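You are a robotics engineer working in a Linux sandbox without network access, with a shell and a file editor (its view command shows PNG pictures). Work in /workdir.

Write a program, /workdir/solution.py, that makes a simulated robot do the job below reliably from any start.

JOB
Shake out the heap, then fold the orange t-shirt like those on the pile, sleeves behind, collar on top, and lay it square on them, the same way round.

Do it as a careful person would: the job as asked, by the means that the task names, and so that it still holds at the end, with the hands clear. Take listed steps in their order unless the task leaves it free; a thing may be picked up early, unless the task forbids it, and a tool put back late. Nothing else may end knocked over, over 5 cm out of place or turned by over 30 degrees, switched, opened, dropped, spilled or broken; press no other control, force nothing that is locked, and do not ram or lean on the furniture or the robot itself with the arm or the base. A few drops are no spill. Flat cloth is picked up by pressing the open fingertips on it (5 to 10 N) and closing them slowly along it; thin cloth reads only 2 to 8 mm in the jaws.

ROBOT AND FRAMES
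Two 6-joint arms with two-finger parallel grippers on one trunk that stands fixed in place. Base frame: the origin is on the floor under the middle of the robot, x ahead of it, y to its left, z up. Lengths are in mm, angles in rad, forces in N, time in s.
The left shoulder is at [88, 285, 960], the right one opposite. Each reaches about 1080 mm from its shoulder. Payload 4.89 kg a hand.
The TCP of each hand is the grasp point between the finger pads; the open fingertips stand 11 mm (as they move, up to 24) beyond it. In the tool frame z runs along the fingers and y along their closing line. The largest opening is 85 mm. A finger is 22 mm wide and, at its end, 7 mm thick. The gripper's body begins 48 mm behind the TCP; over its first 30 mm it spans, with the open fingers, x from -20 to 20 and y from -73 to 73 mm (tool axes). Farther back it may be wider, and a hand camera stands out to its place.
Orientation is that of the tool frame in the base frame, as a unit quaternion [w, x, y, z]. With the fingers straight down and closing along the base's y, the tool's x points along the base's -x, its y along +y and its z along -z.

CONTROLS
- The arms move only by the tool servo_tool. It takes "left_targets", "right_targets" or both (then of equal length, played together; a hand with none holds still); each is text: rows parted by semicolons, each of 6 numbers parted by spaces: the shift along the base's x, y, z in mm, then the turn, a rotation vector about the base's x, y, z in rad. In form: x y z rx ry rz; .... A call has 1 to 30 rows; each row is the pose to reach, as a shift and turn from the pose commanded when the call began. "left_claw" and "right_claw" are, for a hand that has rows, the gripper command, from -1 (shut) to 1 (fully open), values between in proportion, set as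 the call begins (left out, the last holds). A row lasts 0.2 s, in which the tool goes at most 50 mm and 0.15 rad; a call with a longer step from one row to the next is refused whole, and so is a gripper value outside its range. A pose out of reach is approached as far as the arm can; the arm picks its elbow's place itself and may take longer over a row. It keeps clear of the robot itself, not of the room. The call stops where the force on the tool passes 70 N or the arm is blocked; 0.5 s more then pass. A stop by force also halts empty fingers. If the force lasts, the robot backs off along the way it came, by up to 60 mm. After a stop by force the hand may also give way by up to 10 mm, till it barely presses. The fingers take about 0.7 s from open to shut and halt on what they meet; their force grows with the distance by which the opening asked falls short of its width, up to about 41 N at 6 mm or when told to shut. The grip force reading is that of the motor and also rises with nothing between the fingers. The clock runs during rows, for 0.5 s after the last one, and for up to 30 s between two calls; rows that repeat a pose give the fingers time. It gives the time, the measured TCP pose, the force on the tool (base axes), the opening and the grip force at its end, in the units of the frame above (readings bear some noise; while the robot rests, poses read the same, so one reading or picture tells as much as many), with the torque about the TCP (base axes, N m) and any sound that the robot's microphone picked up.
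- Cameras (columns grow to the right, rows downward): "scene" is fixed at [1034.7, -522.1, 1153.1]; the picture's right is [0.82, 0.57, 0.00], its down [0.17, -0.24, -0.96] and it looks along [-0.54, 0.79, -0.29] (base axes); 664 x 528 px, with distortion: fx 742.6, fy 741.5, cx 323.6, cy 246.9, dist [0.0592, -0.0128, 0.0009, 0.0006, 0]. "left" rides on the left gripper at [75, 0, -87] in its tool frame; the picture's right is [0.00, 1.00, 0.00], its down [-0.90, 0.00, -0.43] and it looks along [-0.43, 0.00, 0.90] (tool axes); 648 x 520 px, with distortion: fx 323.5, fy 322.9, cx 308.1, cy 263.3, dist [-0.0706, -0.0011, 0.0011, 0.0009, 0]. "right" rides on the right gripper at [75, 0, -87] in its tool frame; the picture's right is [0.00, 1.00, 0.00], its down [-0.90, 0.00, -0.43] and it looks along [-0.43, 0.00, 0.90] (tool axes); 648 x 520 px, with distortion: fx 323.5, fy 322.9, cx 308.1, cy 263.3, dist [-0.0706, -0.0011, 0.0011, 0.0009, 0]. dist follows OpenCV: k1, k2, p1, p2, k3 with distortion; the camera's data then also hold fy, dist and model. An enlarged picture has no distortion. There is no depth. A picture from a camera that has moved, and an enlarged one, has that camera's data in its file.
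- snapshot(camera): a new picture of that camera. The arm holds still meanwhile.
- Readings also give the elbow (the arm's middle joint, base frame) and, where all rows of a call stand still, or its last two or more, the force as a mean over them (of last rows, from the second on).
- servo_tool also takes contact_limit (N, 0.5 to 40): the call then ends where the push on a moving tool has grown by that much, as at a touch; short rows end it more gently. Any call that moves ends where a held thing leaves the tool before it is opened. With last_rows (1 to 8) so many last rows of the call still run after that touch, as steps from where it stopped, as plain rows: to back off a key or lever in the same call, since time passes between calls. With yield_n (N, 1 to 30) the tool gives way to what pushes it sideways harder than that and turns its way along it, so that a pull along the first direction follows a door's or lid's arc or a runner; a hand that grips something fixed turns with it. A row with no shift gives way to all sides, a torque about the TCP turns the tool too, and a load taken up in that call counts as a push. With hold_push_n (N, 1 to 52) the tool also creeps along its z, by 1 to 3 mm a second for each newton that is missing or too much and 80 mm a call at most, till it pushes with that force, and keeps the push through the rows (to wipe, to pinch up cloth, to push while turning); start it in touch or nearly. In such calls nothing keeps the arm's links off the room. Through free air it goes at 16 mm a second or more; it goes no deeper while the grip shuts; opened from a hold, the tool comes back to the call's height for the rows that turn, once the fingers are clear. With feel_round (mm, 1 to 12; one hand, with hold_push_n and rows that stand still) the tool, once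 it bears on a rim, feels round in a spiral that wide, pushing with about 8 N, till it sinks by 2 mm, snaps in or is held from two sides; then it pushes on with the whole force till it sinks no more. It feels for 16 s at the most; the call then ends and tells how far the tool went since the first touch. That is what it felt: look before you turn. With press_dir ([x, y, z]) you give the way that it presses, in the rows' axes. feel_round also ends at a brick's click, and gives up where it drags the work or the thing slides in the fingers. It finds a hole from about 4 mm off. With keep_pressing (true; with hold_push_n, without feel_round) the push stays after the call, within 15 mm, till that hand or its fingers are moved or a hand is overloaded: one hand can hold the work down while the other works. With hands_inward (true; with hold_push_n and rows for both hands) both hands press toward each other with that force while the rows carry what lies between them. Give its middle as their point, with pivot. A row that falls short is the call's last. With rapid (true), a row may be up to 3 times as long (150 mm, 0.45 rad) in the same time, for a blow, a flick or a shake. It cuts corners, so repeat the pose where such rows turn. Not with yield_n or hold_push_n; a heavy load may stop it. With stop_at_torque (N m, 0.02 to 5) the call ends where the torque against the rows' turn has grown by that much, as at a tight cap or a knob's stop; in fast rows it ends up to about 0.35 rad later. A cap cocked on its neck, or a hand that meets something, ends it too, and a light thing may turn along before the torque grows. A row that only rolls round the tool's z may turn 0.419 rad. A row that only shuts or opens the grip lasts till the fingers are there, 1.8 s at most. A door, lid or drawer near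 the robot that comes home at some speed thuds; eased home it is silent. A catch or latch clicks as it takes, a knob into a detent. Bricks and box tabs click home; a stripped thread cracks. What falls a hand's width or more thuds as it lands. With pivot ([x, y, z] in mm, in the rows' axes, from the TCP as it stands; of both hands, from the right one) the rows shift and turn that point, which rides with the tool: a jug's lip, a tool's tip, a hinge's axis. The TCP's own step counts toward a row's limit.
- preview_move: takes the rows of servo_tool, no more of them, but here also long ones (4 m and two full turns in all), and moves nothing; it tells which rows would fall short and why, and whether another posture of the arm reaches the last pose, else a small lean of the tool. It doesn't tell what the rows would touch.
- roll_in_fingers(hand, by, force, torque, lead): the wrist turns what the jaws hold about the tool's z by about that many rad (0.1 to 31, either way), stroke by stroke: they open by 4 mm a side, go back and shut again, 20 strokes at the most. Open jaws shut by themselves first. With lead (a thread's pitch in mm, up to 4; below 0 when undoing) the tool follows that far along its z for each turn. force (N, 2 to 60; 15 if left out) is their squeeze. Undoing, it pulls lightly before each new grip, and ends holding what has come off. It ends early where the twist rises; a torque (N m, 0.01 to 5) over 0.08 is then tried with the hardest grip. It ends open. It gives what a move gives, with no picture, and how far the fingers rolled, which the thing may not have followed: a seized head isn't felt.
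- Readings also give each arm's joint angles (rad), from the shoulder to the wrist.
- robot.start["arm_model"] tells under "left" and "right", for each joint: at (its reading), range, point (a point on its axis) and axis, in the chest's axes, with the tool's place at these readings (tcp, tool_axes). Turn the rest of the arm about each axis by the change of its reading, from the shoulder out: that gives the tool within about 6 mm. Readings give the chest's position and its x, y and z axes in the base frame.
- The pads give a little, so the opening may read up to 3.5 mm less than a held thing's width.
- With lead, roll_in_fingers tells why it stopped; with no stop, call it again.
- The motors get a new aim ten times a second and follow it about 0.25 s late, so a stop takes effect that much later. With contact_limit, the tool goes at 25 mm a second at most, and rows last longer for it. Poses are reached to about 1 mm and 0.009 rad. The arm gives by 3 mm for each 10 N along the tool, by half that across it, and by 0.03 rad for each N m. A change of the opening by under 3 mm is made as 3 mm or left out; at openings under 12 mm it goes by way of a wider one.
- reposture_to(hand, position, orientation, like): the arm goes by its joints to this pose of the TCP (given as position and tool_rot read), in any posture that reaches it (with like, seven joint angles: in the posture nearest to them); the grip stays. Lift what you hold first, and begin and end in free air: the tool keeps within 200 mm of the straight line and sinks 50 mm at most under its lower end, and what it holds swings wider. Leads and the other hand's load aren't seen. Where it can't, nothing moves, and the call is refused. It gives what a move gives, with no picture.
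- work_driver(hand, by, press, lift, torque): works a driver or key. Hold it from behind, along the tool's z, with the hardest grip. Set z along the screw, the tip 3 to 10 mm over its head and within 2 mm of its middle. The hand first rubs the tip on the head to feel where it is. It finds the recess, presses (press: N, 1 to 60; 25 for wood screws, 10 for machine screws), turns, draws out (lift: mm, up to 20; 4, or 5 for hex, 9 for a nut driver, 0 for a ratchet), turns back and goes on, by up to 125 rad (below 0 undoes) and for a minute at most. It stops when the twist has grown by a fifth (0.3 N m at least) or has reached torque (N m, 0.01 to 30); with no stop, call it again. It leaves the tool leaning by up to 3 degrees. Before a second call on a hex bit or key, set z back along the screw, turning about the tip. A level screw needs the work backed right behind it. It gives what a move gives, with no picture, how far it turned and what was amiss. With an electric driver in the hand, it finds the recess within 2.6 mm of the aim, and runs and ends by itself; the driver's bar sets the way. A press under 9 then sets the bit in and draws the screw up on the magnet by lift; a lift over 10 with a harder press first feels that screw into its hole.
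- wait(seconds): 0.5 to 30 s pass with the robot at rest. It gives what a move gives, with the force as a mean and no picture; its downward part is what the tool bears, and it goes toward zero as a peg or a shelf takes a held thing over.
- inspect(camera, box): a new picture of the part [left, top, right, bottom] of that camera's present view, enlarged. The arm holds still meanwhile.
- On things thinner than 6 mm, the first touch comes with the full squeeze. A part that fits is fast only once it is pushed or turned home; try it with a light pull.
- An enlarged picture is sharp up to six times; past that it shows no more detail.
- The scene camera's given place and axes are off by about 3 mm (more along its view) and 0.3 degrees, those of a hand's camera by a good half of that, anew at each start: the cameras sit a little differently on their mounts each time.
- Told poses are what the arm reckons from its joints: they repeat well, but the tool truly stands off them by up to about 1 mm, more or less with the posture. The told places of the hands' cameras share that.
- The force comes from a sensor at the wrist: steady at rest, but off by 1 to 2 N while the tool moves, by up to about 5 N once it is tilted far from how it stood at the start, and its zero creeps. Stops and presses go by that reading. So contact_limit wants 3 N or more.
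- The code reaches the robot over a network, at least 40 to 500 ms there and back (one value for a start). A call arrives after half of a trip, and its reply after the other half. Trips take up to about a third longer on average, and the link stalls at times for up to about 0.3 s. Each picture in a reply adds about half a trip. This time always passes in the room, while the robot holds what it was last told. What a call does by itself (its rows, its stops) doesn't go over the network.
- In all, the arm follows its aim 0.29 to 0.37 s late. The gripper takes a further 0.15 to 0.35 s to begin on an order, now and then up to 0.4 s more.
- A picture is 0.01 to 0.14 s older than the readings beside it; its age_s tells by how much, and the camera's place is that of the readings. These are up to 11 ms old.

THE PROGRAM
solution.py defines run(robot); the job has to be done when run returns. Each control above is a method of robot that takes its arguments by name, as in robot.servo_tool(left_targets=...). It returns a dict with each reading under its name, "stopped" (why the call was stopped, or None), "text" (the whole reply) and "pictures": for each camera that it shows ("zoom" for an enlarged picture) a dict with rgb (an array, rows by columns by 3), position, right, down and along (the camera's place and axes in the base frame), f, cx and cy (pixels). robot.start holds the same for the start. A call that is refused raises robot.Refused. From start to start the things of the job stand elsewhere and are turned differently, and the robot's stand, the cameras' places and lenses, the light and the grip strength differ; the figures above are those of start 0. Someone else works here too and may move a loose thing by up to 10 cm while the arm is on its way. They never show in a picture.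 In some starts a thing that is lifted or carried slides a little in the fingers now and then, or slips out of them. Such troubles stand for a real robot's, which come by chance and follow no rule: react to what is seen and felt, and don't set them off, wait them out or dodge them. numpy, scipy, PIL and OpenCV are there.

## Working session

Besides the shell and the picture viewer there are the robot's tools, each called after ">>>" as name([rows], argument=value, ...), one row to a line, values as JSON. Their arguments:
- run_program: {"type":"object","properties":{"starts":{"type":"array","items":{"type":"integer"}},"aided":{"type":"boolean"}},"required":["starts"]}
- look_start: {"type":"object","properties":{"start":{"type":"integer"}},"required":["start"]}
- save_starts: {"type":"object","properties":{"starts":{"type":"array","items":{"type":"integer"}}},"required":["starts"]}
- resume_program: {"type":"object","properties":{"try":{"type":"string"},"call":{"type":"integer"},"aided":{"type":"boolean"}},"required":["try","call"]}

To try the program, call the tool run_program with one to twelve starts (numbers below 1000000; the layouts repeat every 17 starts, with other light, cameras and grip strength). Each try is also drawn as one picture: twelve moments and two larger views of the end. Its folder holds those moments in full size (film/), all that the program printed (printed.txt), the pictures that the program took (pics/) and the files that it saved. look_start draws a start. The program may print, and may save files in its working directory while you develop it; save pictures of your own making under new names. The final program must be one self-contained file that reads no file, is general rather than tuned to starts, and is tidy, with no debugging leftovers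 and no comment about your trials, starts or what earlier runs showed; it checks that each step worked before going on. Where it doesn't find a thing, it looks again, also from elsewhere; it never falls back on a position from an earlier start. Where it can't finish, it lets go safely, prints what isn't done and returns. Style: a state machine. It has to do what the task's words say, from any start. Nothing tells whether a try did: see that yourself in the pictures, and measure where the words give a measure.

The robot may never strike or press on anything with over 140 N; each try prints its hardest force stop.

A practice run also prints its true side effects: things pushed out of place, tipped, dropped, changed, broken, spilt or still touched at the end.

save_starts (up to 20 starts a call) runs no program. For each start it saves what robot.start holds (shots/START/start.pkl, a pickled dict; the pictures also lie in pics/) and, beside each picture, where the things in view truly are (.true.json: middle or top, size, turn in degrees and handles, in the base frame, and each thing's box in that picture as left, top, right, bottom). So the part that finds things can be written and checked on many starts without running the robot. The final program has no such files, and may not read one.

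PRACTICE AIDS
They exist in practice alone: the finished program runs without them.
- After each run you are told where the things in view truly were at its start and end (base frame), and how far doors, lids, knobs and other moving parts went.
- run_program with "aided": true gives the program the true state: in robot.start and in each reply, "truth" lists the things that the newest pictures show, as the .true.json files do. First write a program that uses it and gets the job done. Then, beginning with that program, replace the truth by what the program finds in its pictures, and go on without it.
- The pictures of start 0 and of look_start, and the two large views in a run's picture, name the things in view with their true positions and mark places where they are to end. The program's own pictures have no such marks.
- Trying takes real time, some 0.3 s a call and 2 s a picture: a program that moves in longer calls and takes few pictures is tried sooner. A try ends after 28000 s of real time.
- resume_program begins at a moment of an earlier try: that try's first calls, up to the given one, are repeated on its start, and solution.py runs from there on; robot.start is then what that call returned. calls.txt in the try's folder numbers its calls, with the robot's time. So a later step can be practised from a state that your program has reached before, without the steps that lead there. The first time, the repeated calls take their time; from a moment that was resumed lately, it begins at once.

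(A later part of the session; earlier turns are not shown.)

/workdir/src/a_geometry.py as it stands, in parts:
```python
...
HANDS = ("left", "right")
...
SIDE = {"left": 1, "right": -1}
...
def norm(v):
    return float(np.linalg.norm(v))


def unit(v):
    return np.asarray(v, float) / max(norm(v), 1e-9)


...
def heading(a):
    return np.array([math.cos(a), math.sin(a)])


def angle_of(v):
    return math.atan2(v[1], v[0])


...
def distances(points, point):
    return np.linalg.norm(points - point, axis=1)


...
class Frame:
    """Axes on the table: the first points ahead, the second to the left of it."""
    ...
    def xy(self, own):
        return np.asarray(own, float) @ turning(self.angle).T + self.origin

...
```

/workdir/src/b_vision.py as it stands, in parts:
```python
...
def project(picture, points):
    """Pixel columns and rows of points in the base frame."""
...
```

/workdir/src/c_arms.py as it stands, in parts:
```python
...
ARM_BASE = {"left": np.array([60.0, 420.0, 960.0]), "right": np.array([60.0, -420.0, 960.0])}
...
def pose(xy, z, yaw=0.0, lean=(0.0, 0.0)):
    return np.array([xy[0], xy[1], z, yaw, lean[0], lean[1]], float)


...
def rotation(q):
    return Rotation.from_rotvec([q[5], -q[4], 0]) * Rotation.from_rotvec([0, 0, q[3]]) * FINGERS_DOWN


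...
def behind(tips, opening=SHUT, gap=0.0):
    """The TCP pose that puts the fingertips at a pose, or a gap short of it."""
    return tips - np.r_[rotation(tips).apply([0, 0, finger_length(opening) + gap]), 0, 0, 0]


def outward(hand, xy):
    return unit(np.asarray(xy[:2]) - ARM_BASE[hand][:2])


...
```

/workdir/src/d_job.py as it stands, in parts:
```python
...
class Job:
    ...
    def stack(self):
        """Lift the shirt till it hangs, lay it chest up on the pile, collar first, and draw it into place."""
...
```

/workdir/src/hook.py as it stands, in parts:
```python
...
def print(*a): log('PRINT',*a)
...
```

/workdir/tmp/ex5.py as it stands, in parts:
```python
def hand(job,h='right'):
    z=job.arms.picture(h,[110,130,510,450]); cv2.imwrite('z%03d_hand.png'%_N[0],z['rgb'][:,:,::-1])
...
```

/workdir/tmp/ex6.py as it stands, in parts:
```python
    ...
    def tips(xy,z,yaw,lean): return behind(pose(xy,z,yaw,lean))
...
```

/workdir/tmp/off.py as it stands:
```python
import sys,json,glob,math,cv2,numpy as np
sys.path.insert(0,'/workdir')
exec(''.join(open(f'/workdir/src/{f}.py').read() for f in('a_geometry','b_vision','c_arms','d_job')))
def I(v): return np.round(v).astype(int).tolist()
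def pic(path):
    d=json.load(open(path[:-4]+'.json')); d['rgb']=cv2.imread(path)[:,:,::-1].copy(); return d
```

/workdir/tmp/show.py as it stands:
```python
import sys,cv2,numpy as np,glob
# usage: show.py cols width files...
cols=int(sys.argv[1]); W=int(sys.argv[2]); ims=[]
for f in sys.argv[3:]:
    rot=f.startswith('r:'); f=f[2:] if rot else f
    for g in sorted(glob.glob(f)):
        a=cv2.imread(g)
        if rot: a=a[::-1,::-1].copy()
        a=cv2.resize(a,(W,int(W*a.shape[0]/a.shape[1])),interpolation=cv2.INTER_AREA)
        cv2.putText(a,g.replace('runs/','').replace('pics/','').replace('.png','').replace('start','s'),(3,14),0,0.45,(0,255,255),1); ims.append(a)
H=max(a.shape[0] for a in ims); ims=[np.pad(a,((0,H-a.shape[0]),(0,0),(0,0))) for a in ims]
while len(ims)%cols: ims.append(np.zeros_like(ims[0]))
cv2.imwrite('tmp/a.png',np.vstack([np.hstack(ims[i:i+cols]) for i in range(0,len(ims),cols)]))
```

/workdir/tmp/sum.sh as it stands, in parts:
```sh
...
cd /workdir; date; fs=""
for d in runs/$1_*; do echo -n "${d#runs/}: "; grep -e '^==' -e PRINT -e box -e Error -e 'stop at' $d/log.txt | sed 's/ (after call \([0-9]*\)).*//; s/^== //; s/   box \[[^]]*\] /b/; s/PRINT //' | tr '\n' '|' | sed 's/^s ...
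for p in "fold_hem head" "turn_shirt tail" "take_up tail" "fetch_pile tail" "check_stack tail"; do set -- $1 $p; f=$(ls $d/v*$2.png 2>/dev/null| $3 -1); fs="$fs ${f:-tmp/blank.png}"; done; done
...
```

```bash
cd /workdir; python3 tmp/show.py 3 640 runs/045_start3/pics/000_scene.png runs/045_start3/pics/005_left.png runs/045_start3/pics/009_left.png runs/045_start3/pics/036_scene.png runs/045_start3/pics/007_right.png runs/045_start3/pics/010_right.png; cat shots/3/pics/000_scene.true.json | python3 -c "
import json,sys
d=json.load(sys.stdin)
for t in (d if isinstance(d,list) else d.get('things',d)): print({k:v for k,v in t.items() if k not in ('box','own_corners')})
" | cut -c1-400
```

```text
{'name': 'orange t-shirt', 'centre': [828.0, 271.0, 762.0], 'corners': [[720.0, 215.0, 733.0], [764.0, 178.0, 734.0], [952.0, 302.0, 738.0], [886.0, 363.0, 732.0]], 'top_z': 841.0, 'lies_open': 0.21, 'neck': [863.0, 351.0, 735.0]}
{'name': 'folded orange t-shirt', 'centre': [552.0, 276.0, 761.0], 'size': [189.0, 229.0, 21.0], 'yaw': 0.0, 'tilt': 0, 'foot_top_z': [751.0, 772.0]}
{'name': 'folded orange t-shirt', 'centre': [561.0, 286.0, 740.0], 'size': [189.0, 229.0, 21.0], 'yaw': -2.0, 'tilt': 0, 'foot_top_z': [728.0, 752.0]}
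```

View /workdir/tmp/a.png

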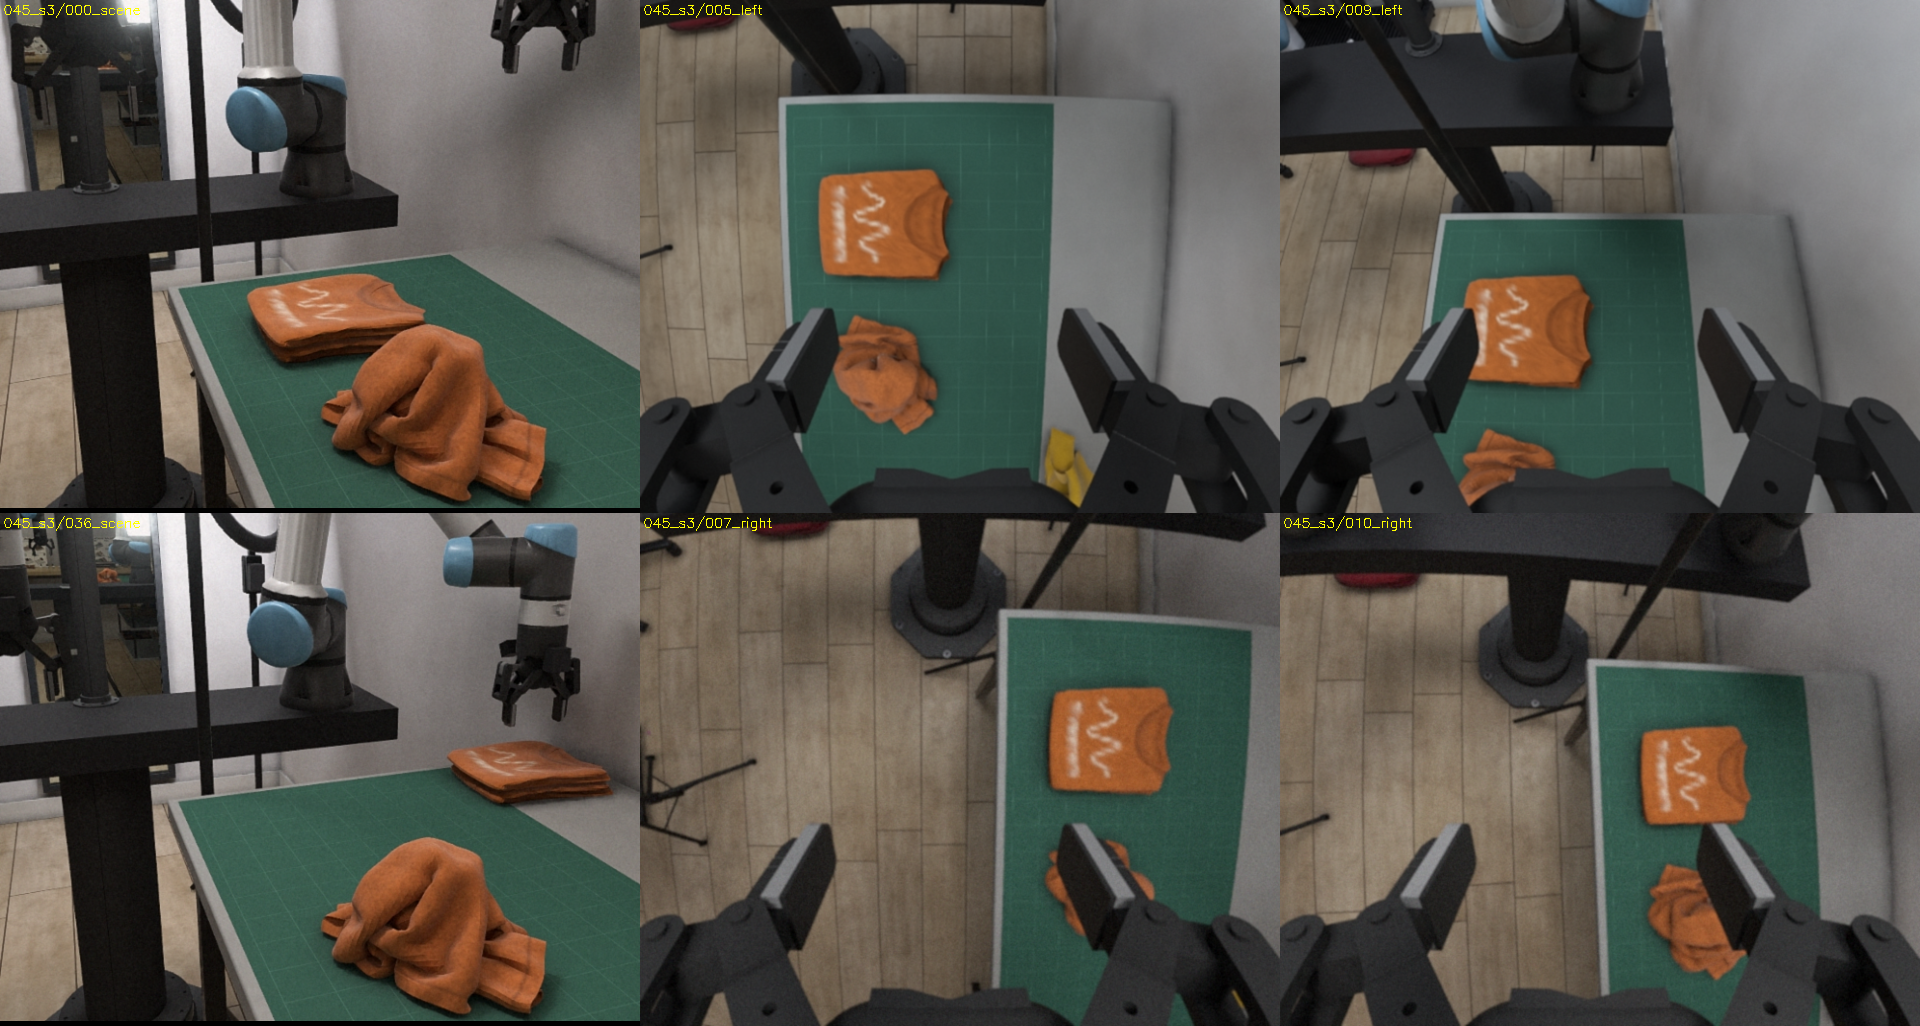

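```bash
cd /workdir; for s in 73 77; do echo "## $s"; sed -n '/== fetch_pile/,$p' runs/045_start$s/log.txt | sed 's/(.* hand): the force on the tool changed by as much as was a[s]*/TOUCH/' | grep -v '   fit' | cut -c1-150; grep -m2 box runs/045_start$s/log.txt; done; python3 tmp/show.py 6 320 'runs/045_start73/v*measure.png' 'runs/045_start73/v*fetch_pile.png' 'runs/045_start73/v*check_stack.png' 'runs/045_start77/v*measure.png' 'runs/045_start77/v*fetch_pile.png' 'runs/045_start77/v*check_stack.png'
```

```text
## 73
== fetch_pile (after call 102) table 729.7 top 769.8 {1: 85.70608398796293, -1: 89.36794618985041}
103 r1355 t263  L[862, 375, 1064] y-1.57 l0.27 F[0, 0, 0] w85.1 R[566, -380, 950] y0.01 l0.00 F[-2, 1, 0] w85.1
   box [862, 425] [219, 177] a4.4 out3
105 r1358 t265  L[862, 425, 812] y-1.50 l0.00 F[0, 0, 0] w85.1
106 r1360 t268 TOUCH L[862, 425, 780] y-1.50 l0.00 F[0, 1, 0] w85.1
107 r1363 t269  L[862, 425, 775] y-1.49 l0.00 F[-2, 0, 8] w85.7
108 r1365 t271  L[862, 425, 774] y-1.49 l0.00 F[0, -1, 12] w85.7
109 r1372 t275  L[745, 155, 774] y-1.49 l0.01 F[2, 6, 14] w86.5
110 r1374 t276 (left hand): the held thing left the tool; the commanded pose i L[742, 152, 836] y-1.49 l0.01 F[0, 0, 0] w85.1
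== fetch_pile (after call 110) table 729.7 top 769.8 {1: 85.70608398796293, -1: 89.36794618985041}
111 r1376 t278  L[746, 111, 1064] y-1.57 l0.27 F[0, 0, 0] w85.1 R[566, -380, 950] y-0.00 l0.00 F[-1, 0, -1] w85.1
   box [751, 163] [230, 189] a4.4 out2
== take_up (after call 112) table 729.7 top 769.8 {1: 85.70608398796293, -1: 89.36794618985041}
113 r1380 t282  L[566, 380, 949] y-0.00 l0.00 F[0, 0, 0] w85.1 R[730, -47, 1051] y1.57 l0.27 F[-1, 0, -2] w85.1
   box [731, -97] [220, 177] a169.5 out3
115 r1387 t287  L[836, -48, 763] y-1.75 l0.00 F[0, 0, 0] w50.4 R[812, -182, 762] y1.39 l0.00 F[-1, 0, 0] w50.1
116 r1400 t288  L[836, -48, 758] y-1.75 l0.00 F[0, 0, 4] w50.4 R[812, -182, 758] y1.39 l0.00 F[-1, 1, 6] w50.4
117 r1420 t290  L[836, -48, 761] y-1.75 l0.01 F[0, 1, 9] w5.9 R[812, -181, 761] y1.39 l0.00 F[1, 1, 8] w5.9
== stack (after call 117) table 729.7 top 769.8 {1: 85.70608398796293, -1: 89.36794618985041}
118 r1459 t294  L[678, -16, 1037] y-1.75 l0.01 F[0, -1, 0] w5.9 R[654, -155, 1037] y1.39 l0.00 F[-1, 2, -1] w5.9
119 r1469 t296 TOUCH L[680, -13, 1040] y-1.75 l0.00 F[0, -3, -1] w5.9 R[654, -159, 1041] y1.39 l0.00 F[-1, 4, 0] w5.9
120 r1502 t300  L[884, 246, 1039] y-1.50 l0.50 F[0, -3, -2] w5.9 R[895, 100, 1038] y1.64 l0.53 F[-1, 2, 0] w5.6
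121 r1555 t304  L[649, 228, 808] y-1.50 l0.51 F[1, -2, 0] w5.9 R[660, 84, 809] y1.65 l0.50 F[0, 2, 0] w5.6
122 r1580 t308  L[609, 225, 879] y-1.50 l0.51 F[0, 0, -2] w30.0 R[620, 80, 879] y1.65 l0.50 F[-1, 0, 0] w29.7
== check_stack (after call 122) table 729.7 top 769.8 {1: 85.70608398796293, -1: 89.36794618985041}
123 r1584 t312  L[751, 114, 1086] y-1.57 l0.27 F[0, 0, 0] w85.1 R[566, -380, 950] y-0.00 l0.00 F[-1, 1, -1] w85.1
   box [750, 159] [222, 192] a5.6 out7
PRINT print at -43 7
== return_stack (after call 124) table 729.7 top 769.8 {1: 85.70608398796293, -1: 89.36794618985041}
125 r1587 t314  L[750, 158, 835] y-1.49 l0.01 F[1, 0, 0] w85.1
126 r1603 t317 TOUCH L[751, 159, 790] y-1.49 l0.01 F[0, 0, 2] w85.1
127 r1620 t319  L[751, 158, 787] y-1.50 l0.01 F[-3, 1, 11] w85.7
128 r1663 t322  L[866, 430, 786] y-1.49 l0.02 F[-3, -6, 14] w86.0
129 r1676 t324  L[866, 433, 849] y-1.49 l0.00 F[0, 0, 0] w85.1
== check_stack (after call 129) table 729.7 top 769.8 {1: 85.70608398796293, -1: 89.36794618985041}
130 r1678 t326  L[861, 376, 1086] y-1.58 l0.27 F[0, 0, 0] w85.1 R[566, -380, 950] y-0.00 l0.00 F[-1, 1, -1] w85.1
   box [863, 426] [223, 189] a4.4 out8
PRINT print at -44 6
132 r1682 t330  L[566, 380, 950] y0.00 l0.00 F[0, 0, 0] w85.1 R[566, -379, 950] y0.00 l0.01 F[-1, 1, -1] w85.1
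PRINT Done: the shirt lies folded on the pile.
   box [861, 424] [216, 176] a4.7 out3
   box [862, 425] [219, 177] a4.5 out3
## 77
== fetch_pile (after call 134) table 730.1 top 771.2 {1: 84.45162583333604, -1: 84.88879375774282}
135 r1821 t353  L[786, 497, 1065] y-1.57 l0.27 F[0, 0, 0] w85.3 R[564, -380, 950] y0.00 l0.00 F[0, 0, 0] w84.8
   box [786, 544] [220, 177] a2.8 out4
137 r1824 t355  L[787, 507, 814] y-1.52 l0.00 F[0, 0, 0] w85.3
138 r1826 t358 TOUCH L[786, 507, 782] y-1.52 l0.00 F[0, 0, 0] w85.3
139 r1829 t359  L[787, 506, 777] y-1.52 l0.00 F[0, -1, 8] w85.5
140 r1832 t360  L[787, 507, 776] y-1.52 l0.00 F[-1, -2, 13] w85.5
141 r1840 t365  L[745, 116, 776] y-1.52 l0.01 F[0, 7, 14] w86.1
142 r1842 t366  L[743, 114, 838] y-1.52 l0.00 F[0, 0, 0] w85.3
== fetch_pile (after call 142) table 730.1 top 771.2 {1: 84.45162583333604, -1: 84.88879375774282}
143 r1844 t368  L[744, 111, 1066] y-1.57 l0.27 F[1, 0, 0] w85.3 R[564, -380, 950] y0.00 l0.00 F[0, 0, 0] w84.8
   box [745, 155] [219, 178] a2.9 out2
== take_up (after call 144) table 730.1 top 771.2 {1: 84.45162583333604, -1: 84.88879375774282}
145 r1848 t372  L[564, 380, 949] y-0.00 l0.01 F[0, 0, 0] w85.3 R[713, -59, 1052] y1.57 l0.27 F[0, -1, -1] w84.8
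   box [713, -108] [220, 176] a-176.4 out3
147 r1855 t376  L[804, -35, 764] y-1.51 l0.01 F[0, 0, 1] w50.4 R[812, -170, 763] y1.63 l0.00 F[1, 0, 1] w49.9
148 r1865 t378  L[804, -34, 758] y-1.51 l0.01 F[0, 0, 6] w50.4 R[812, -170, 760] y1.63 l0.00 F[0, 0, 2] w49.9
149 r1882 t380  L[804, -35, 762] y-1.51 l0.01 F[1, -1, 7] w7.3 R[812, -170, 762] y1.64 l0.00 F[-1, 1, 7] w7.5
== stack (after call 149) table 730.1 top 771.2 {1: 84.45162583333604, -1: 84.88879375774282}
150 r1909 t384  L[644, -42, 1040] y-1.51 l0.01 F[0, -1, -1] w6.8 R[652, -183, 1040] y1.64 l0.00 F[0, 1, -1] w7.5
151 r1918 t385 TOUCH L[644, -38, 1043] y-1.51 l0.00 F[0, -3, 0] w6.8 R[652, -186, 1043] y1.63 l0.00 F[0, 3, 0] w7.5
152 r1943 t389  L[874, 235, 1041] y-1.52 l0.50 F[0, -1, 0] w6.8 R[882, 88, 1041] y1.62 l0.49 F[0, 2, 1] w7.3
153 r1973 t393  L[649, 222, 811] y-1.52 l0.51 F[1, -1, 2] w6.8 R[657, 78, 811] y1.62 l0.50 F[0, 1, 2] w7.3
154 r1989 t396  L[609, 222, 880] y-1.52 l0.50 F[0, 0, 1] w29.9 R[617, 76, 880] y1.62 l0.50 F[0, 0, 0] w30.4
== check_stack (after call 154) table 730.1 top 771.2 {1: 84.45162583333604, -1: 84.88879375774282}
155 r1991 t400  L[745, 106, 1087] y-1.57 l0.27 F[0, 0, 0] w85.3 R[564, -381, 950] y0.00 l0.00 F[0, 1, 0] w85.3
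   box [735, 153] [228, 188] a3.0 out8
PRINT print at -54 13
== return_stack (after call 156) table 730.1 top 771.2 {1: 84.45162583333604, -1: 84.88879375774282}
157 r1993 t403  L[735, 153, 837] y-1.52 l0.00 F[0, 0, 0] w85.3
158 r2005 t406 TOUCH L[736, 153, 791] y-1.52 l0.00 F[0, 0, 2] w85.3
159 r2014 t407  L[735, 153, 788] y-1.52 l0.01 F[-3, 1, 12] w85.5
160 r2052 t412  L[788, 552, 787] y-1.51 l0.00 F[-1, -6, 14] w86.8
161 r2059 t413 (left hand): the held thing left the tool; the commanded pose i L[787, 554, 850] y-1.51 l0.00 F[0, 0, -1] w85.3
== check_stack (after call 161) table 730.1 top 771.2 {1: 84.45162583333604, -1: 84.88879375774282}
162 r2063 t415  L[786, 495, 1087] y-1.57 l0.27 F[1, 0, -1] w85.3 R[564, -380, 950] y0.00 l0.00 F[0, 0, 0] w85.3
   box [789, 547] [229, 184] a2.3 out7
PRINT print at -60 14
164 r2065 t419  L[564, 380, 950] y-0.00 l0.00 F[0, 0, -1] w85.3 R[564, -380, 950] y0.00 l0.01 F[0, 0, 0] w85.3
PRINT Done: the shirt lies folded on the pile.
   box [785, 544] [218, 177] a2.7 out3
   box [786, 545] [220, 177] a2.8 out4
```

View /workdir/tmp/a.png

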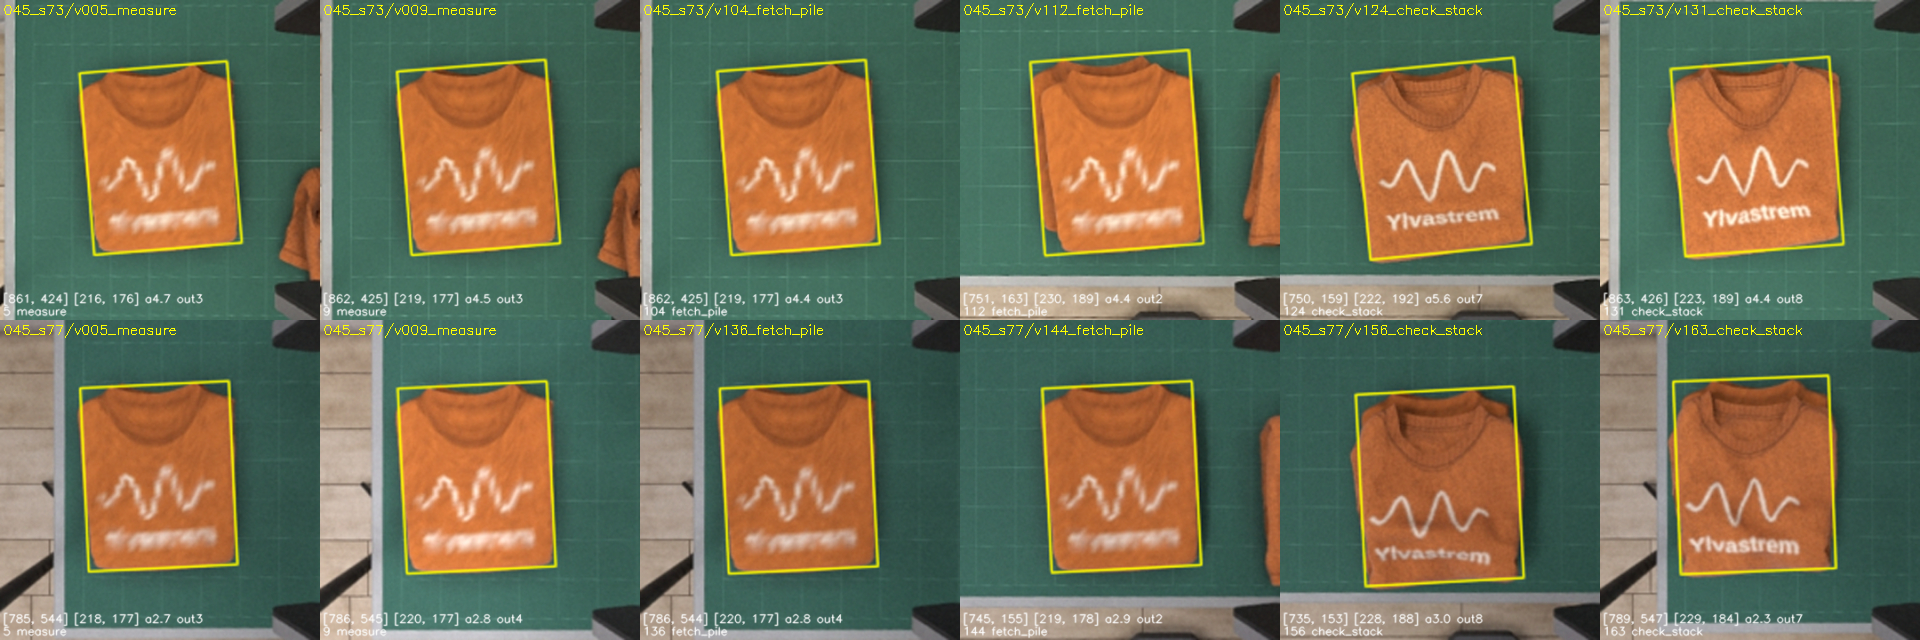

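```bash
cd /workdir; for d in runs/04[2-5]_start*; do [ -f $d/log.txt ] || continue; w=$(grep -A1 '== stack' $d/log.txt | tail -1 | grep -o 'w[0-9.]*' | tr '\n' ' '); b=$(sed -n '/== take_up/,/== stack/p' $d/log.txt | grep box | cut -c8-); p=$(sed -n '/== check_stack/,$p' $d/log.txt | grep -e box -e 'print at' | cut -c7- | tr '\n' ' '); echo "${d#runs/} $w | $b | $p"; done; python3 tmp/show.py 5 380 $(for s in 56 66 68 69 70 72 73 76 77 78; do ls runs/045_start$s/v*take_up.png | head -1; done) $(for s in 56 66 68 69 70 72 73 76 77 78; do ls runs/045_start$s/v*check_stack.png | head -1; done)
```

```text
042_start68  |  | 
043_start68  |  | 
044_start68  |  | 
045_start3  |  | 
045_start56 w6.8 w6.5  | [719, -111] [218, 182] a-178.3 out2 |  [738, 156] [223, 194] a4.6 out7 print at -40 -2  [863, 431] [227, 193] a4.8 out6 print at -40 1 
045_start6  |  | 
045_start66 w7.3 w5.7  | [730, -104] [221, 175] a171.2 out2 |  [747, 156] [221, 194] a13.9 out8 print at -47 -3  [849, 517] [225, 192] a13.2 out10 print at -47 -2 
045_start68 w6.8 w7.2  | [721, -128] [213, 179] a-177.6 out2 |  [740, 143] [220, 193] a0.1 out6 print at -40 8  [873, 382] [222, 191] a0.4 out4 print at -42 9 
045_start69 w6.7 w5.9  | [727, -102] [213, 172] a171.8 out5 |  [739, 152] [224, 190] a-1.5 out6 print at -39 -2  [843, 566] [228, 187] a-1.6 out5 print at -39 0 
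045_start70 w6.8 w6.8  | [718, -106] [217, 177] a-178.3 out3 |  [739, 160] [219, 190] a19.3 out6 print at -44 8  [809, 439] [223, 187] a18.6 out6 print at -45 8 
045_start72 w7.1 w7.1  | [724, -103] [215, 175] a173.1 out5 |  [747, 159] [226, 191] a25.7 out11 print at -41 4  [900, 485] [230, 191] a24.4 out10 print at -42 4 
045_start73 w5.9 w5.9  | [731, -97] [220, 177] a169.5 out3 |  [750, 159] [222, 192] a5.6 out7 print at -43 7  [863, 426] [223, 189] a4.4 out8 print at -44 6 
045_start76 w6.7 w6.7  | [734, -157] [217, 183] a-174.9 out2 |  [749, 113] [226, 197] a10.9 out7 print at -43 -3  [892, 367] [229, 194] a10.9 out7 print at -42 -3 
045_start77 w6.8 w7.5  | [713, -108] [220, 176] a-176.4 out3 |  [735, 153] [228, 188] a3.0 out8 print at -54 13  [789, 547] [229, 184] a2.3 out7 print at -60 14 
045_start78 w6.7 w6.3  | [772, -110] [216, 176] a-173.6 out4 |  [789, 156] [216, 188] a-19.3 out6 print at -44 11  [902, 562] [216, 186] a-20.1 out6 print at -44 11 
```

View /workdir/tmp/a.png

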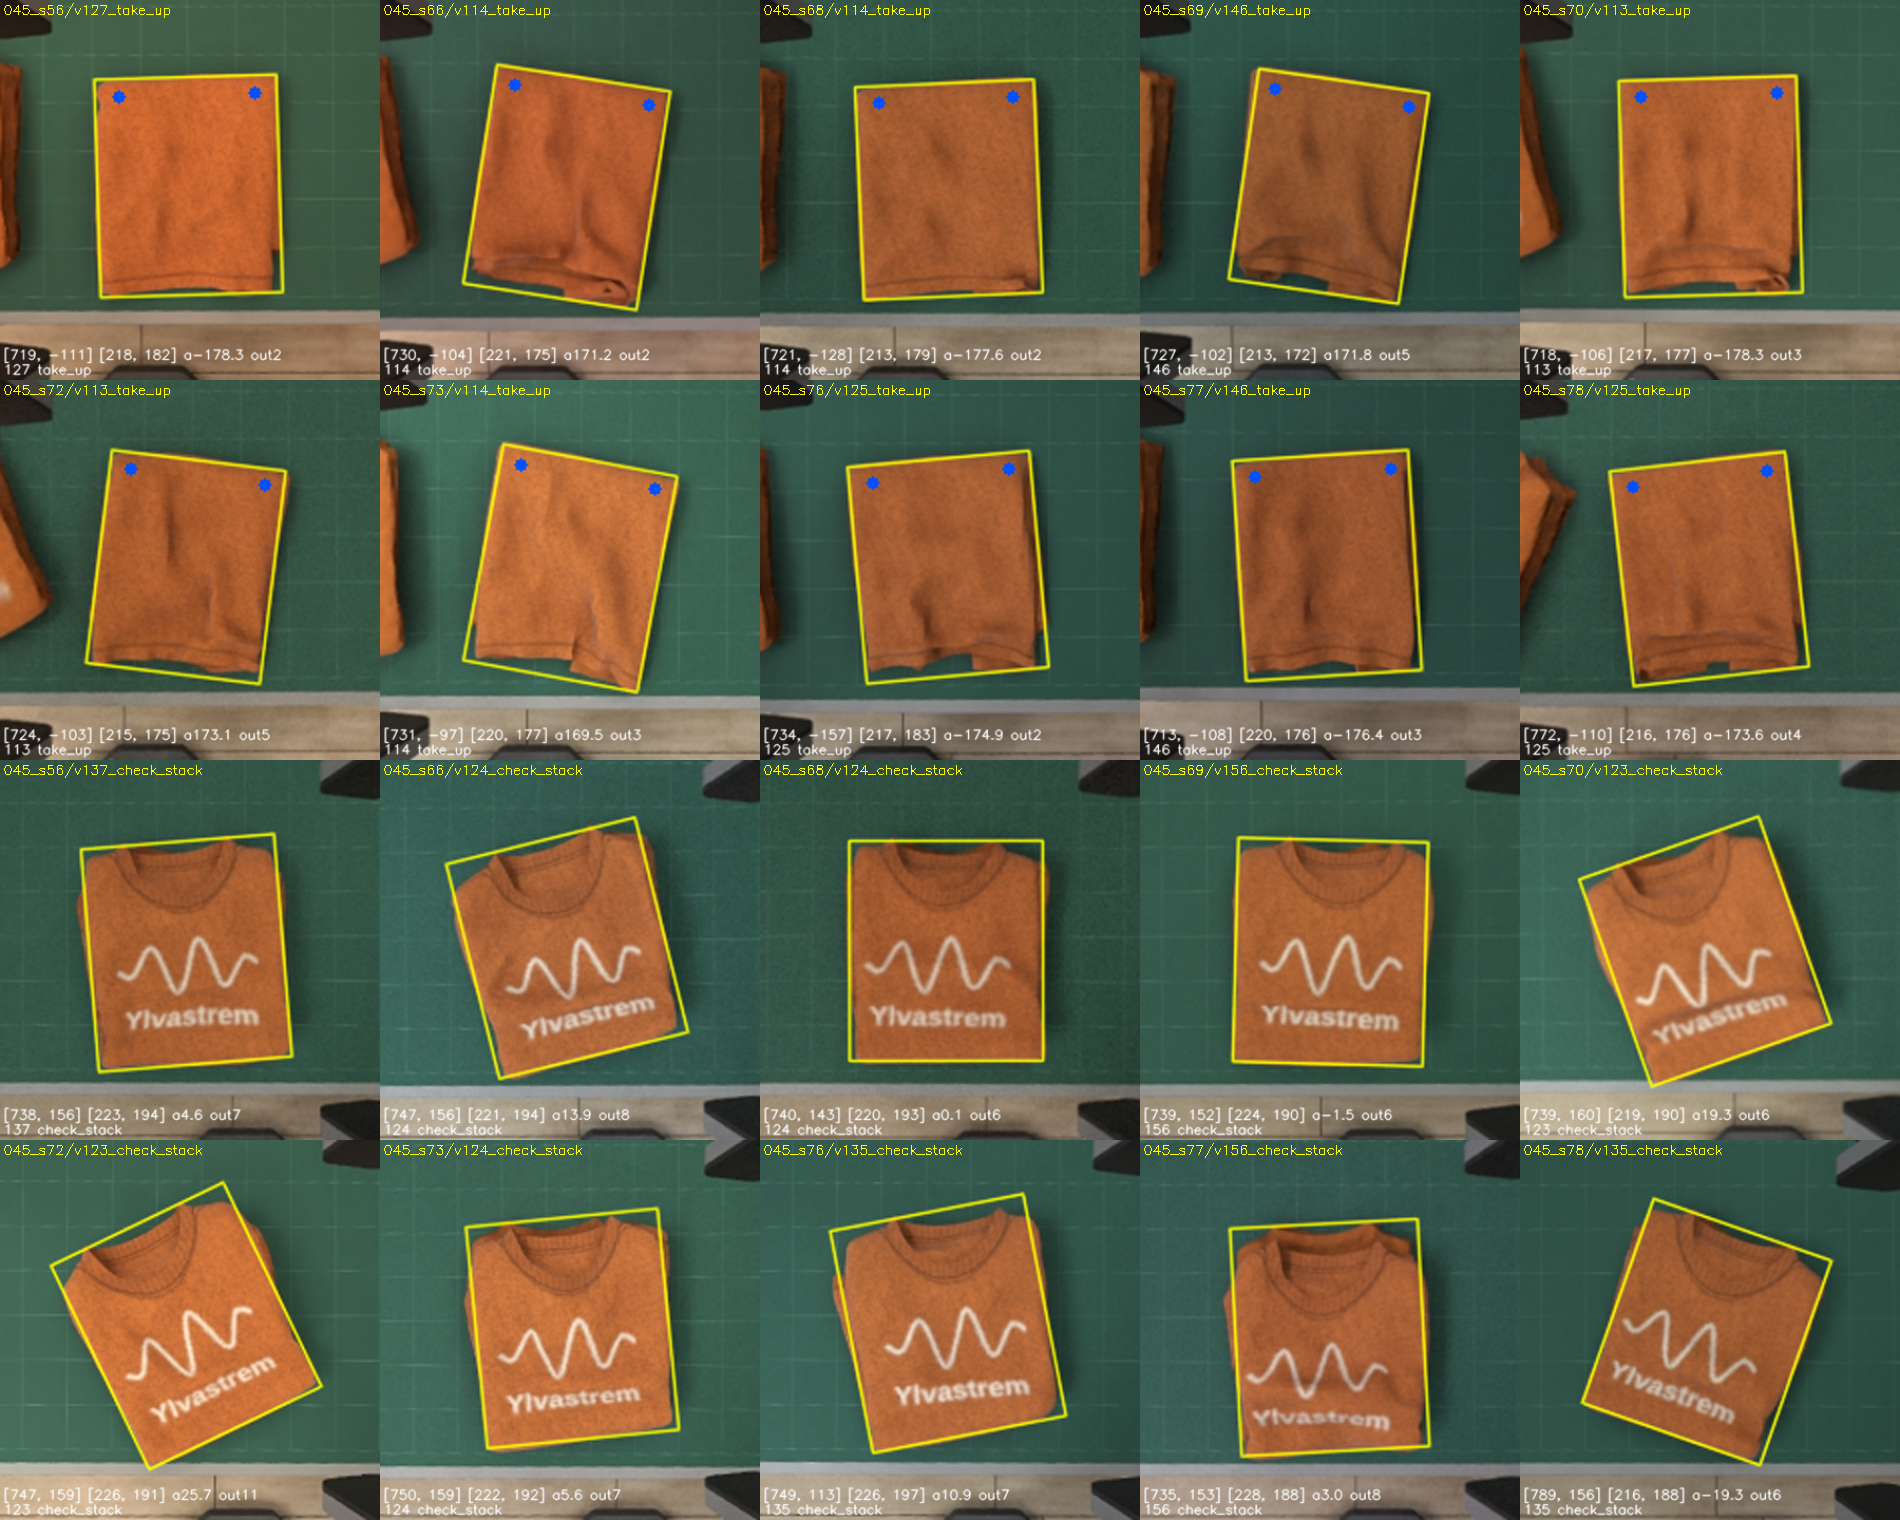

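```bash
cd /workdir; cp -r src keep/src_045; cat > tmp/post1.py <<'EOF'
exec(open('/workdir/tmp/off.py').read())
def find_posts(pictures, table, near):
    x,y=np.meshgrid(np.arange(190.,near-20,3),np.arange(-700.,900,3),indexing='ij')
    dark=np.ones(x.shape,bool); score=np.zeros(x.shape); 
    for picture in pictures:
        value=picture['rgb'].max(axis=2)
        value=value/np.median(value)
        for z in table+np.arange(-60,181,40):
            u,v=(a.astype(np.float32) for a in project(picture,np.stack([x,y,np.full(x.shape,z)],-1)))
            s=cv2.remap(value.astype(np.float32),u,v,cv2.INTER_LINEAR,borderValue=9)
            score=np.maximum(score,s)
    return x,y,score
ims=[]
for r,names in (('045_start3',('005_left','007_right')),('045_start6',('006_left','007_right')),('045_start3',('017_left','018_right')),('045_start6',('017_left','018_right'))):
    ps=[pic(f'runs/{r}/pics/{n}.png') for n in names]
    x,y,s=find_posts(ps,730,336)
    for t in (0.3,0.4,0.5,0.6):
        n,l,st,c=cv2.connectedComponentsWithStats((s<t).astype(np.uint8))
        print(r,t,[(I([x[l==k].mean(),y[l==k].mean()]),int(st[k,4])) for k in range(1,n)])
    ims.append(cv2.resize(np.clip(s*200,0,255).astype(np.uint8)[::-1,::-1],None,fx=3,fy=3,interpolation=0))
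cv2.imwrite('tmp/a.png',np.vstack(ims))
EOF
python3 tmp/post1.py
```

```text
045_start3 0.3 [([280, 152], 17)]
045_start3 0.4 [([280, 152], 30)]
045_start3 0.5 [([281, 152], 35)]
045_start3 0.6 [([281, 152], 40)]
045_start6 0.3 [([279, 150], 8)]
045_start6 0.4 [([280, 149], 15)]
045_start6 0.5 [([281, 149], 20)]
045_start6 0.6 [([281, 150], 25)]
045_start3 0.3 [([280, 152], 15)]
045_start3 0.4 [([281, 152], 30)]
045_start3 0.5 [([281, 152], 33)]
045_start3 0.6 [([281, 153], 37)]
045_start6 0.3 [([279, 150], 9)]
045_start6 0.4 [([281, 150], 18)]
045_start6 0.5 [([281, 149], 22)]
045_start6 0.6 [([281, 149], 24)]
```

```bash
cd /workdir; cat > tmp/model.py <<'EOF'
exec(open('/workdir/tmp/off.py').read())
POST=np.array([281.,151.])
def posture(hand,q):
    turned=rotation(q); tool=turned.apply([0,0,1])
    wrist=q[:3]-242*tool-ARM_BASE[hand]
    if norm(wrist[:2])<200: return -1,-1,0
    plane=Frame(ARM_BASE[hand][:2],angle_of(wrist)+SIDE[hand]*math.asin(134/norm(wrist[:2])))
    joint=wrist-100*unit(np.cross(tool,[*plane.left,0]))
    out,up=joint[:2]@plane.ahead,joint[2]; span=math.hypot(out,up)
    elbow=425*math.cos(math.atan2(up,out)+math.acos(min((425**2+span**2-392**2)/(850*span),1)))
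    i=-SIDE[hand]*134
    line=np.vstack([plane.xy([(0,i),(elbow,i),(elbow,0),(out,0),(out,i)]),wrist[:2]+plane.origin,q[:2],(q[:3]+turned.apply([50,0,-87]))[:2]])
    d=[distances(np.linspace(a,b,30),POST).min()-70 for a,b in zip(line[:-1],line[1:])]
    return 817-span,min(d),int(np.argmin(d))
def need(name,hand,tips):
    r,c,k=posture(hand,behind(tips)); best=None
    for lean in np.arange(0,1.6,0.03):
        for off in (0,.5,-.5,1,-1,1.5,-1.5,2,-2,2.5,-2.5,3.1):
            t=tips+pose((0,0),0,0,lean*heading(angle_of(outward(hand,tips))+off)); rr,cc,kk=posture(hand,behind(t))
            if rr>4 and cc>15: best=(round(lean,2),round(math.degrees(angle_of(outward(hand,tips))+off)),np.round(t[4:],2).tolist()); break
        if best: break
    print(f'{name:22s} {hand[0]} {I(tips[:3])} reach {r:.0f} clear {c:.0f} link {k} ->',best if best is None or best[0] else '')
T=730
if __name__=='__main__':
  for org,ang in (((445,265),10),((440,270),15),((430,280),5)):
    B=Frame(org,math.radians(ang)); a=B.angle; print('BENCH',org,ang)
    for h in HANDS:
        for nm,d,z in (('spread start',-30,426),('spread 2',-10,356),('spread mid',150,426),('spread end',372,14)):
            need(nm,h,pose(B.xy((d,SIDE[h]*170)),T+z,a-0.8*SIDE[h]))
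    for hd in (15,50):
      S=Frame(B.xy((hd+437,0)),a); print(' hem depth',hd)
      need('L hem corner','right',pose(S.xy((-412,149)),T,a,0.4*B.ahead))
      need('L hem arch','right',pose(S.xy((-412,90)),T+65,a,0.4*B.ahead))
      need('R hem corner','right',pose(S.xy((-412,-149)),T,a,0.4*B.ahead))
      need('R sleeve','left',pose(S.xy((-122,-226)),T,a,0.3*B.ahead))
      need('R sleeve arch','left',pose(S.xy((-122,-95)),T+140,a,0.3*B.ahead))
      need('L sleeve land','left',pose(S.xy((-122,-48)),T+16,a,0.3*B.ahead))
    for h in HANDS:
        for nm,d,z in (('hem grip',30,0),('hem back',-45,200),('hem top',100,205),('hem end',270,23)):
            need(nm,h,pose(B.xy((d,SIDE[h]*68)),T+z,a-SIDE[h]*np.pi/2))
    need('view','left',pose(B.xy((50,-20)),T+446,a,0.13*B.ahead))
    need('view','right',pose(B.xy((50,-120)),T+446,a,0.13*B.ahead))
EOF
python3 tmp/model.py
```

```text
BENCH (445, 265) 10
spread start           l [386, 427, 1156] reach 315 clear 150 link 0 -> 
spread 2               l [406, 431, 1086] reach 368 clear 151 link 0 -> 
spread mid             l [563, 458, 1156] reach 215 clear 156 link 0 -> 
spread end             l [782, 497, 744] reach 202 clear 117 link 0 -> 
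spread start           r [445, 92, 1156] reach 117 clear 82 link 4 -> 
spread 2               r [465, 96, 1086] reach 148 clear 91 link 3 -> 
spread mid             r [622, 124, 1156] reach 3 clear 202 link 3 -> (np.float64(0.03), 44, [0.02, 0.02])
spread end             r [841, 162, 744] reach -49 clear 194 link 0 -> (np.float64(0.21), 37, [0.17, 0.13])
 hem depth 15
L hem corner           r [459, 419, 730] reach 51 clear 11 link 2 -> (np.float64(0.03), 122, [0.38, 0.09])
L hem arch             r [469, 361, 795] reach 100 clear 38 link 2 -> 
R hem corner           r [510, 125, 730] reach 294 clear 50 link 4 -> 
R sleeve               l [809, 100, 730] reach 175 clear -7 link 0 -> (np.float64(0.24), -80, [0.34, -0.18])
R sleeve arch          l [786, 229, 870] reach 230 clear 40 link 0 -> 
L sleeve land          l [778, 275, 746] reach 266 clear 56 link 0 -> 
 hem depth 50
L hem corner           r [493, 425, 730] reach 33 clear 29 link 2 -> 
L hem arch             r [503, 367, 795] reach 81 clear 57 link 2 -> 
R hem corner           r [545, 131, 730] reach 268 clear 67 link 3 -> 
R sleeve               l [844, 106, 730] reach 146 clear -1 link 0 -> (np.float64(0.18), -108, [0.24, -0.12])
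R sleeve arch          l [821, 235, 870] reach 199 clear 43 link 0 -> 
L sleeve land          l [813, 281, 746] reach 233 clear 59 link 0 -> 
hem grip               l [463, 337, 730] reach 526 clear 96 link 0 -> 
hem back               l [389, 324, 930] reach 498 clear 92 link 3 -> 
hem top                l [532, 349, 935] reach 386 clear 166 link 0 -> 
hem end                l [699, 379, 753] reach 288 clear 94 link 0 -> 
hem grip               r [486, 203, 730] reach 173 clear 66 link 3 -> 
hem back               r [412, 190, 930] reach 180 clear 5 link 3 -> (np.float64(0.06), 117, [-0.03, 0.05])
hem top                r [555, 215, 935] reach 82 clear 131 link 3 -> 
hem end                r [723, 245, 753] reach -14 clear 143 link 0 -> (np.float64(0.09), 45, [0.06, 0.06])
view                   l [498, 254, 1176] reach 252 clear 65 link 3 -> 
view                   r [515, 156, 1176] reach 59 clear 74 link 3 -> 
BENCH (440, 270) 15
spread start           l [367, 426, 1156] reach 323 clear 149 link 0 -> 
spread 2               l [386, 432, 1086] reach 378 clear 150 link 0 -> 
spread mid             l [541, 473, 1156] reach 229 clear 153 link 0 -> 
spread end             l [755, 530, 744] reach 224 clear 124 link 0 -> 
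spread start           r [455, 98, 1156] reach 108 clear 84 link 4 -> 
spread 2               r [474, 103, 1086] reach 139 clear 92 link 3 -> 
spread mid             r [629, 145, 1156] reach -13 clear 188 link 0 -> (np.float64(0.09), 45, [0.06, 0.06])
spread end             r [843, 202, 744] reach -76 clear 180 link 0 -> (np.float64(0.33), 38, [0.26, 0.21])
 hem depth 15
L hem corner           r [440, 424, 730] reach 59 clear 1 link 2 -> (np.float64(0.09), 123, [0.34, 0.18])
L hem arch             r [455, 367, 795] reach 106 clear 31 link 2 -> 
R hem corner           r [517, 136, 730] reach 286 clear 54 link 4 -> 
R sleeve               l [817, 137, 730] reach 180 clear 5 link 0 -> (np.float64(0.12), -78, [0.32, -0.04])
R sleeve arch          l [783, 264, 870] reach 239 clear 50 link 0 -> 
L sleeve land          l [771, 309, 746] reach 278 clear 66 link 0 -> 
 hem depth 50
L hem corner           r [474, 433, 730] reach 39 clear 19 link 2 -> 
L hem arch             r [489, 376, 795] reach 85 clear 49 link 2 -> 
R hem corner           r [551, 145, 730] reach 258 clear 69 link 3 -> 
R sleeve               l [851, 146, 730] reach 152 clear 12 link 0 -> (np.float64(0.06), -76, [0.3, 0.02])
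R sleeve arch          l [817, 273, 870] reach 209 clear 54 link 0 -> 
L sleeve land          l [805, 318, 746] reach 246 clear 69 link 0 -> 
hem grip               l [451, 343, 730] reach 539 clear 100 link 0 -> 
hem back               l [379, 324, 930] reach 505 clear 91 link 3 -> 
hem top                l [519, 362, 935] reach 398 clear 169 link 3 -> 
hem end                l [683, 406, 753] reach 305 clear 103 link 0 -> 
hem grip               r [487, 212, 730] reach 165 clear 66 link 3 -> 
hem back               r [414, 193, 930] reach 177 clear 6 link 3 -> (np.float64(0.06), 117, [-0.03, 0.05])
hem top                r [554, 230, 935] reach 71 clear 131 link 3 -> 
hem end                r [718, 274, 753] reach -32 clear 134 link 0 -> (np.float64(0.15), 47, [0.1, 0.11])
view                   l [493, 264, 1176] reach 255 clear 67 link 3 -> 
view                   r [519, 167, 1176] reach 51 clear 75 link 3 -> 
BENCH (430, 280) 5
spread start           l [385, 447, 1156] reach 315 clear 148 link 0 -> 
spread 2               l [405, 448, 1086] reach 368 clear 149 link 0 -> 
spread mid             l [565, 462, 1156] reach 214 clear 156 link 0 -> 
spread end             l [786, 482, 744] reach 199 clear 114 link 0 -> 
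spread start           r [415, 108, 1156] reach 120 clear 54 link 4 -> 
spread 2               r [435, 110, 1086] reach 154 clear 65 link 4 -> 
spread mid             r [594, 124, 1156] reach 19 clear 177 link 3 -> 
spread end             r [815, 143, 744] reach -17 clear 196 link 0 -> (np.float64(0.09), 37, [0.07, 0.05])
 hem depth 15
L hem corner           r [457, 432, 730] reach 32 clear 1 link 2 -> (np.float64(0.09), 122, [0.35, 0.11])
L hem arch             r [462, 373, 795] reach 84 clear 25 link 2 -> 
R hem corner           r [483, 135, 730] reach 294 clear 20 link 4 -> 
R sleeve               l [778, 84, 730] reach 199 clear -14 link 0 -> (np.float64(0.3), -111, [0.19, -0.25])
R sleeve arch          l [767, 214, 870] reach 246 clear 38 link 0 -> 
L sleeve land          l [763, 261, 746] reach 280 clear 53 link 0 -> 
 hem depth 50
L hem corner           r [492, 435, 730] reach 17 clear 21 link 2 -> 
L hem arch             r [497, 376, 795] reach 67 clear 45 link 2 -> 
R hem corner           r [518, 138, 730] reach 272 clear 40 link 4 -> 
R sleeve               l [813, 87, 730] reach 169 clear -9 link 0 -> (np.float64(0.27), -81, [0.34, -0.24])
R sleeve arch          l [802, 217, 870] reach 214 clear 39 link 0 -> 
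L sleeve land          l [798, 264, 746] reach 246 clear 55 link 0 -> 
hem grip               l [454, 350, 730] reach 538 clear 102 link 0 -> 
hem back               l [379, 344, 930] reach 508 clear 104 link 3 -> 
hem top                l [524, 356, 935] reach 394 clear 168 link 3 -> 
hem end                l [693, 371, 753] reach 293 clear 92 link 0 -> 
hem grip               r [466, 215, 730] reach 175 clear 47 link 3 -> 
hem back               r [391, 208, 930] reach 175 clear -18 link 3 -> (np.float64(0.15), 148, [-0.13, 0.08])
hem top                r [536, 221, 935] reach 89 clear 112 link 3 -> 
hem end                r [705, 236, 753] reach 5 clear 144 link 0 -> 
view                   l [482, 264, 1176] reach 264 clear 65 link 3 -> 
view                   r [490, 165, 1176] reach 62 clear 50 link 3 -> 
```

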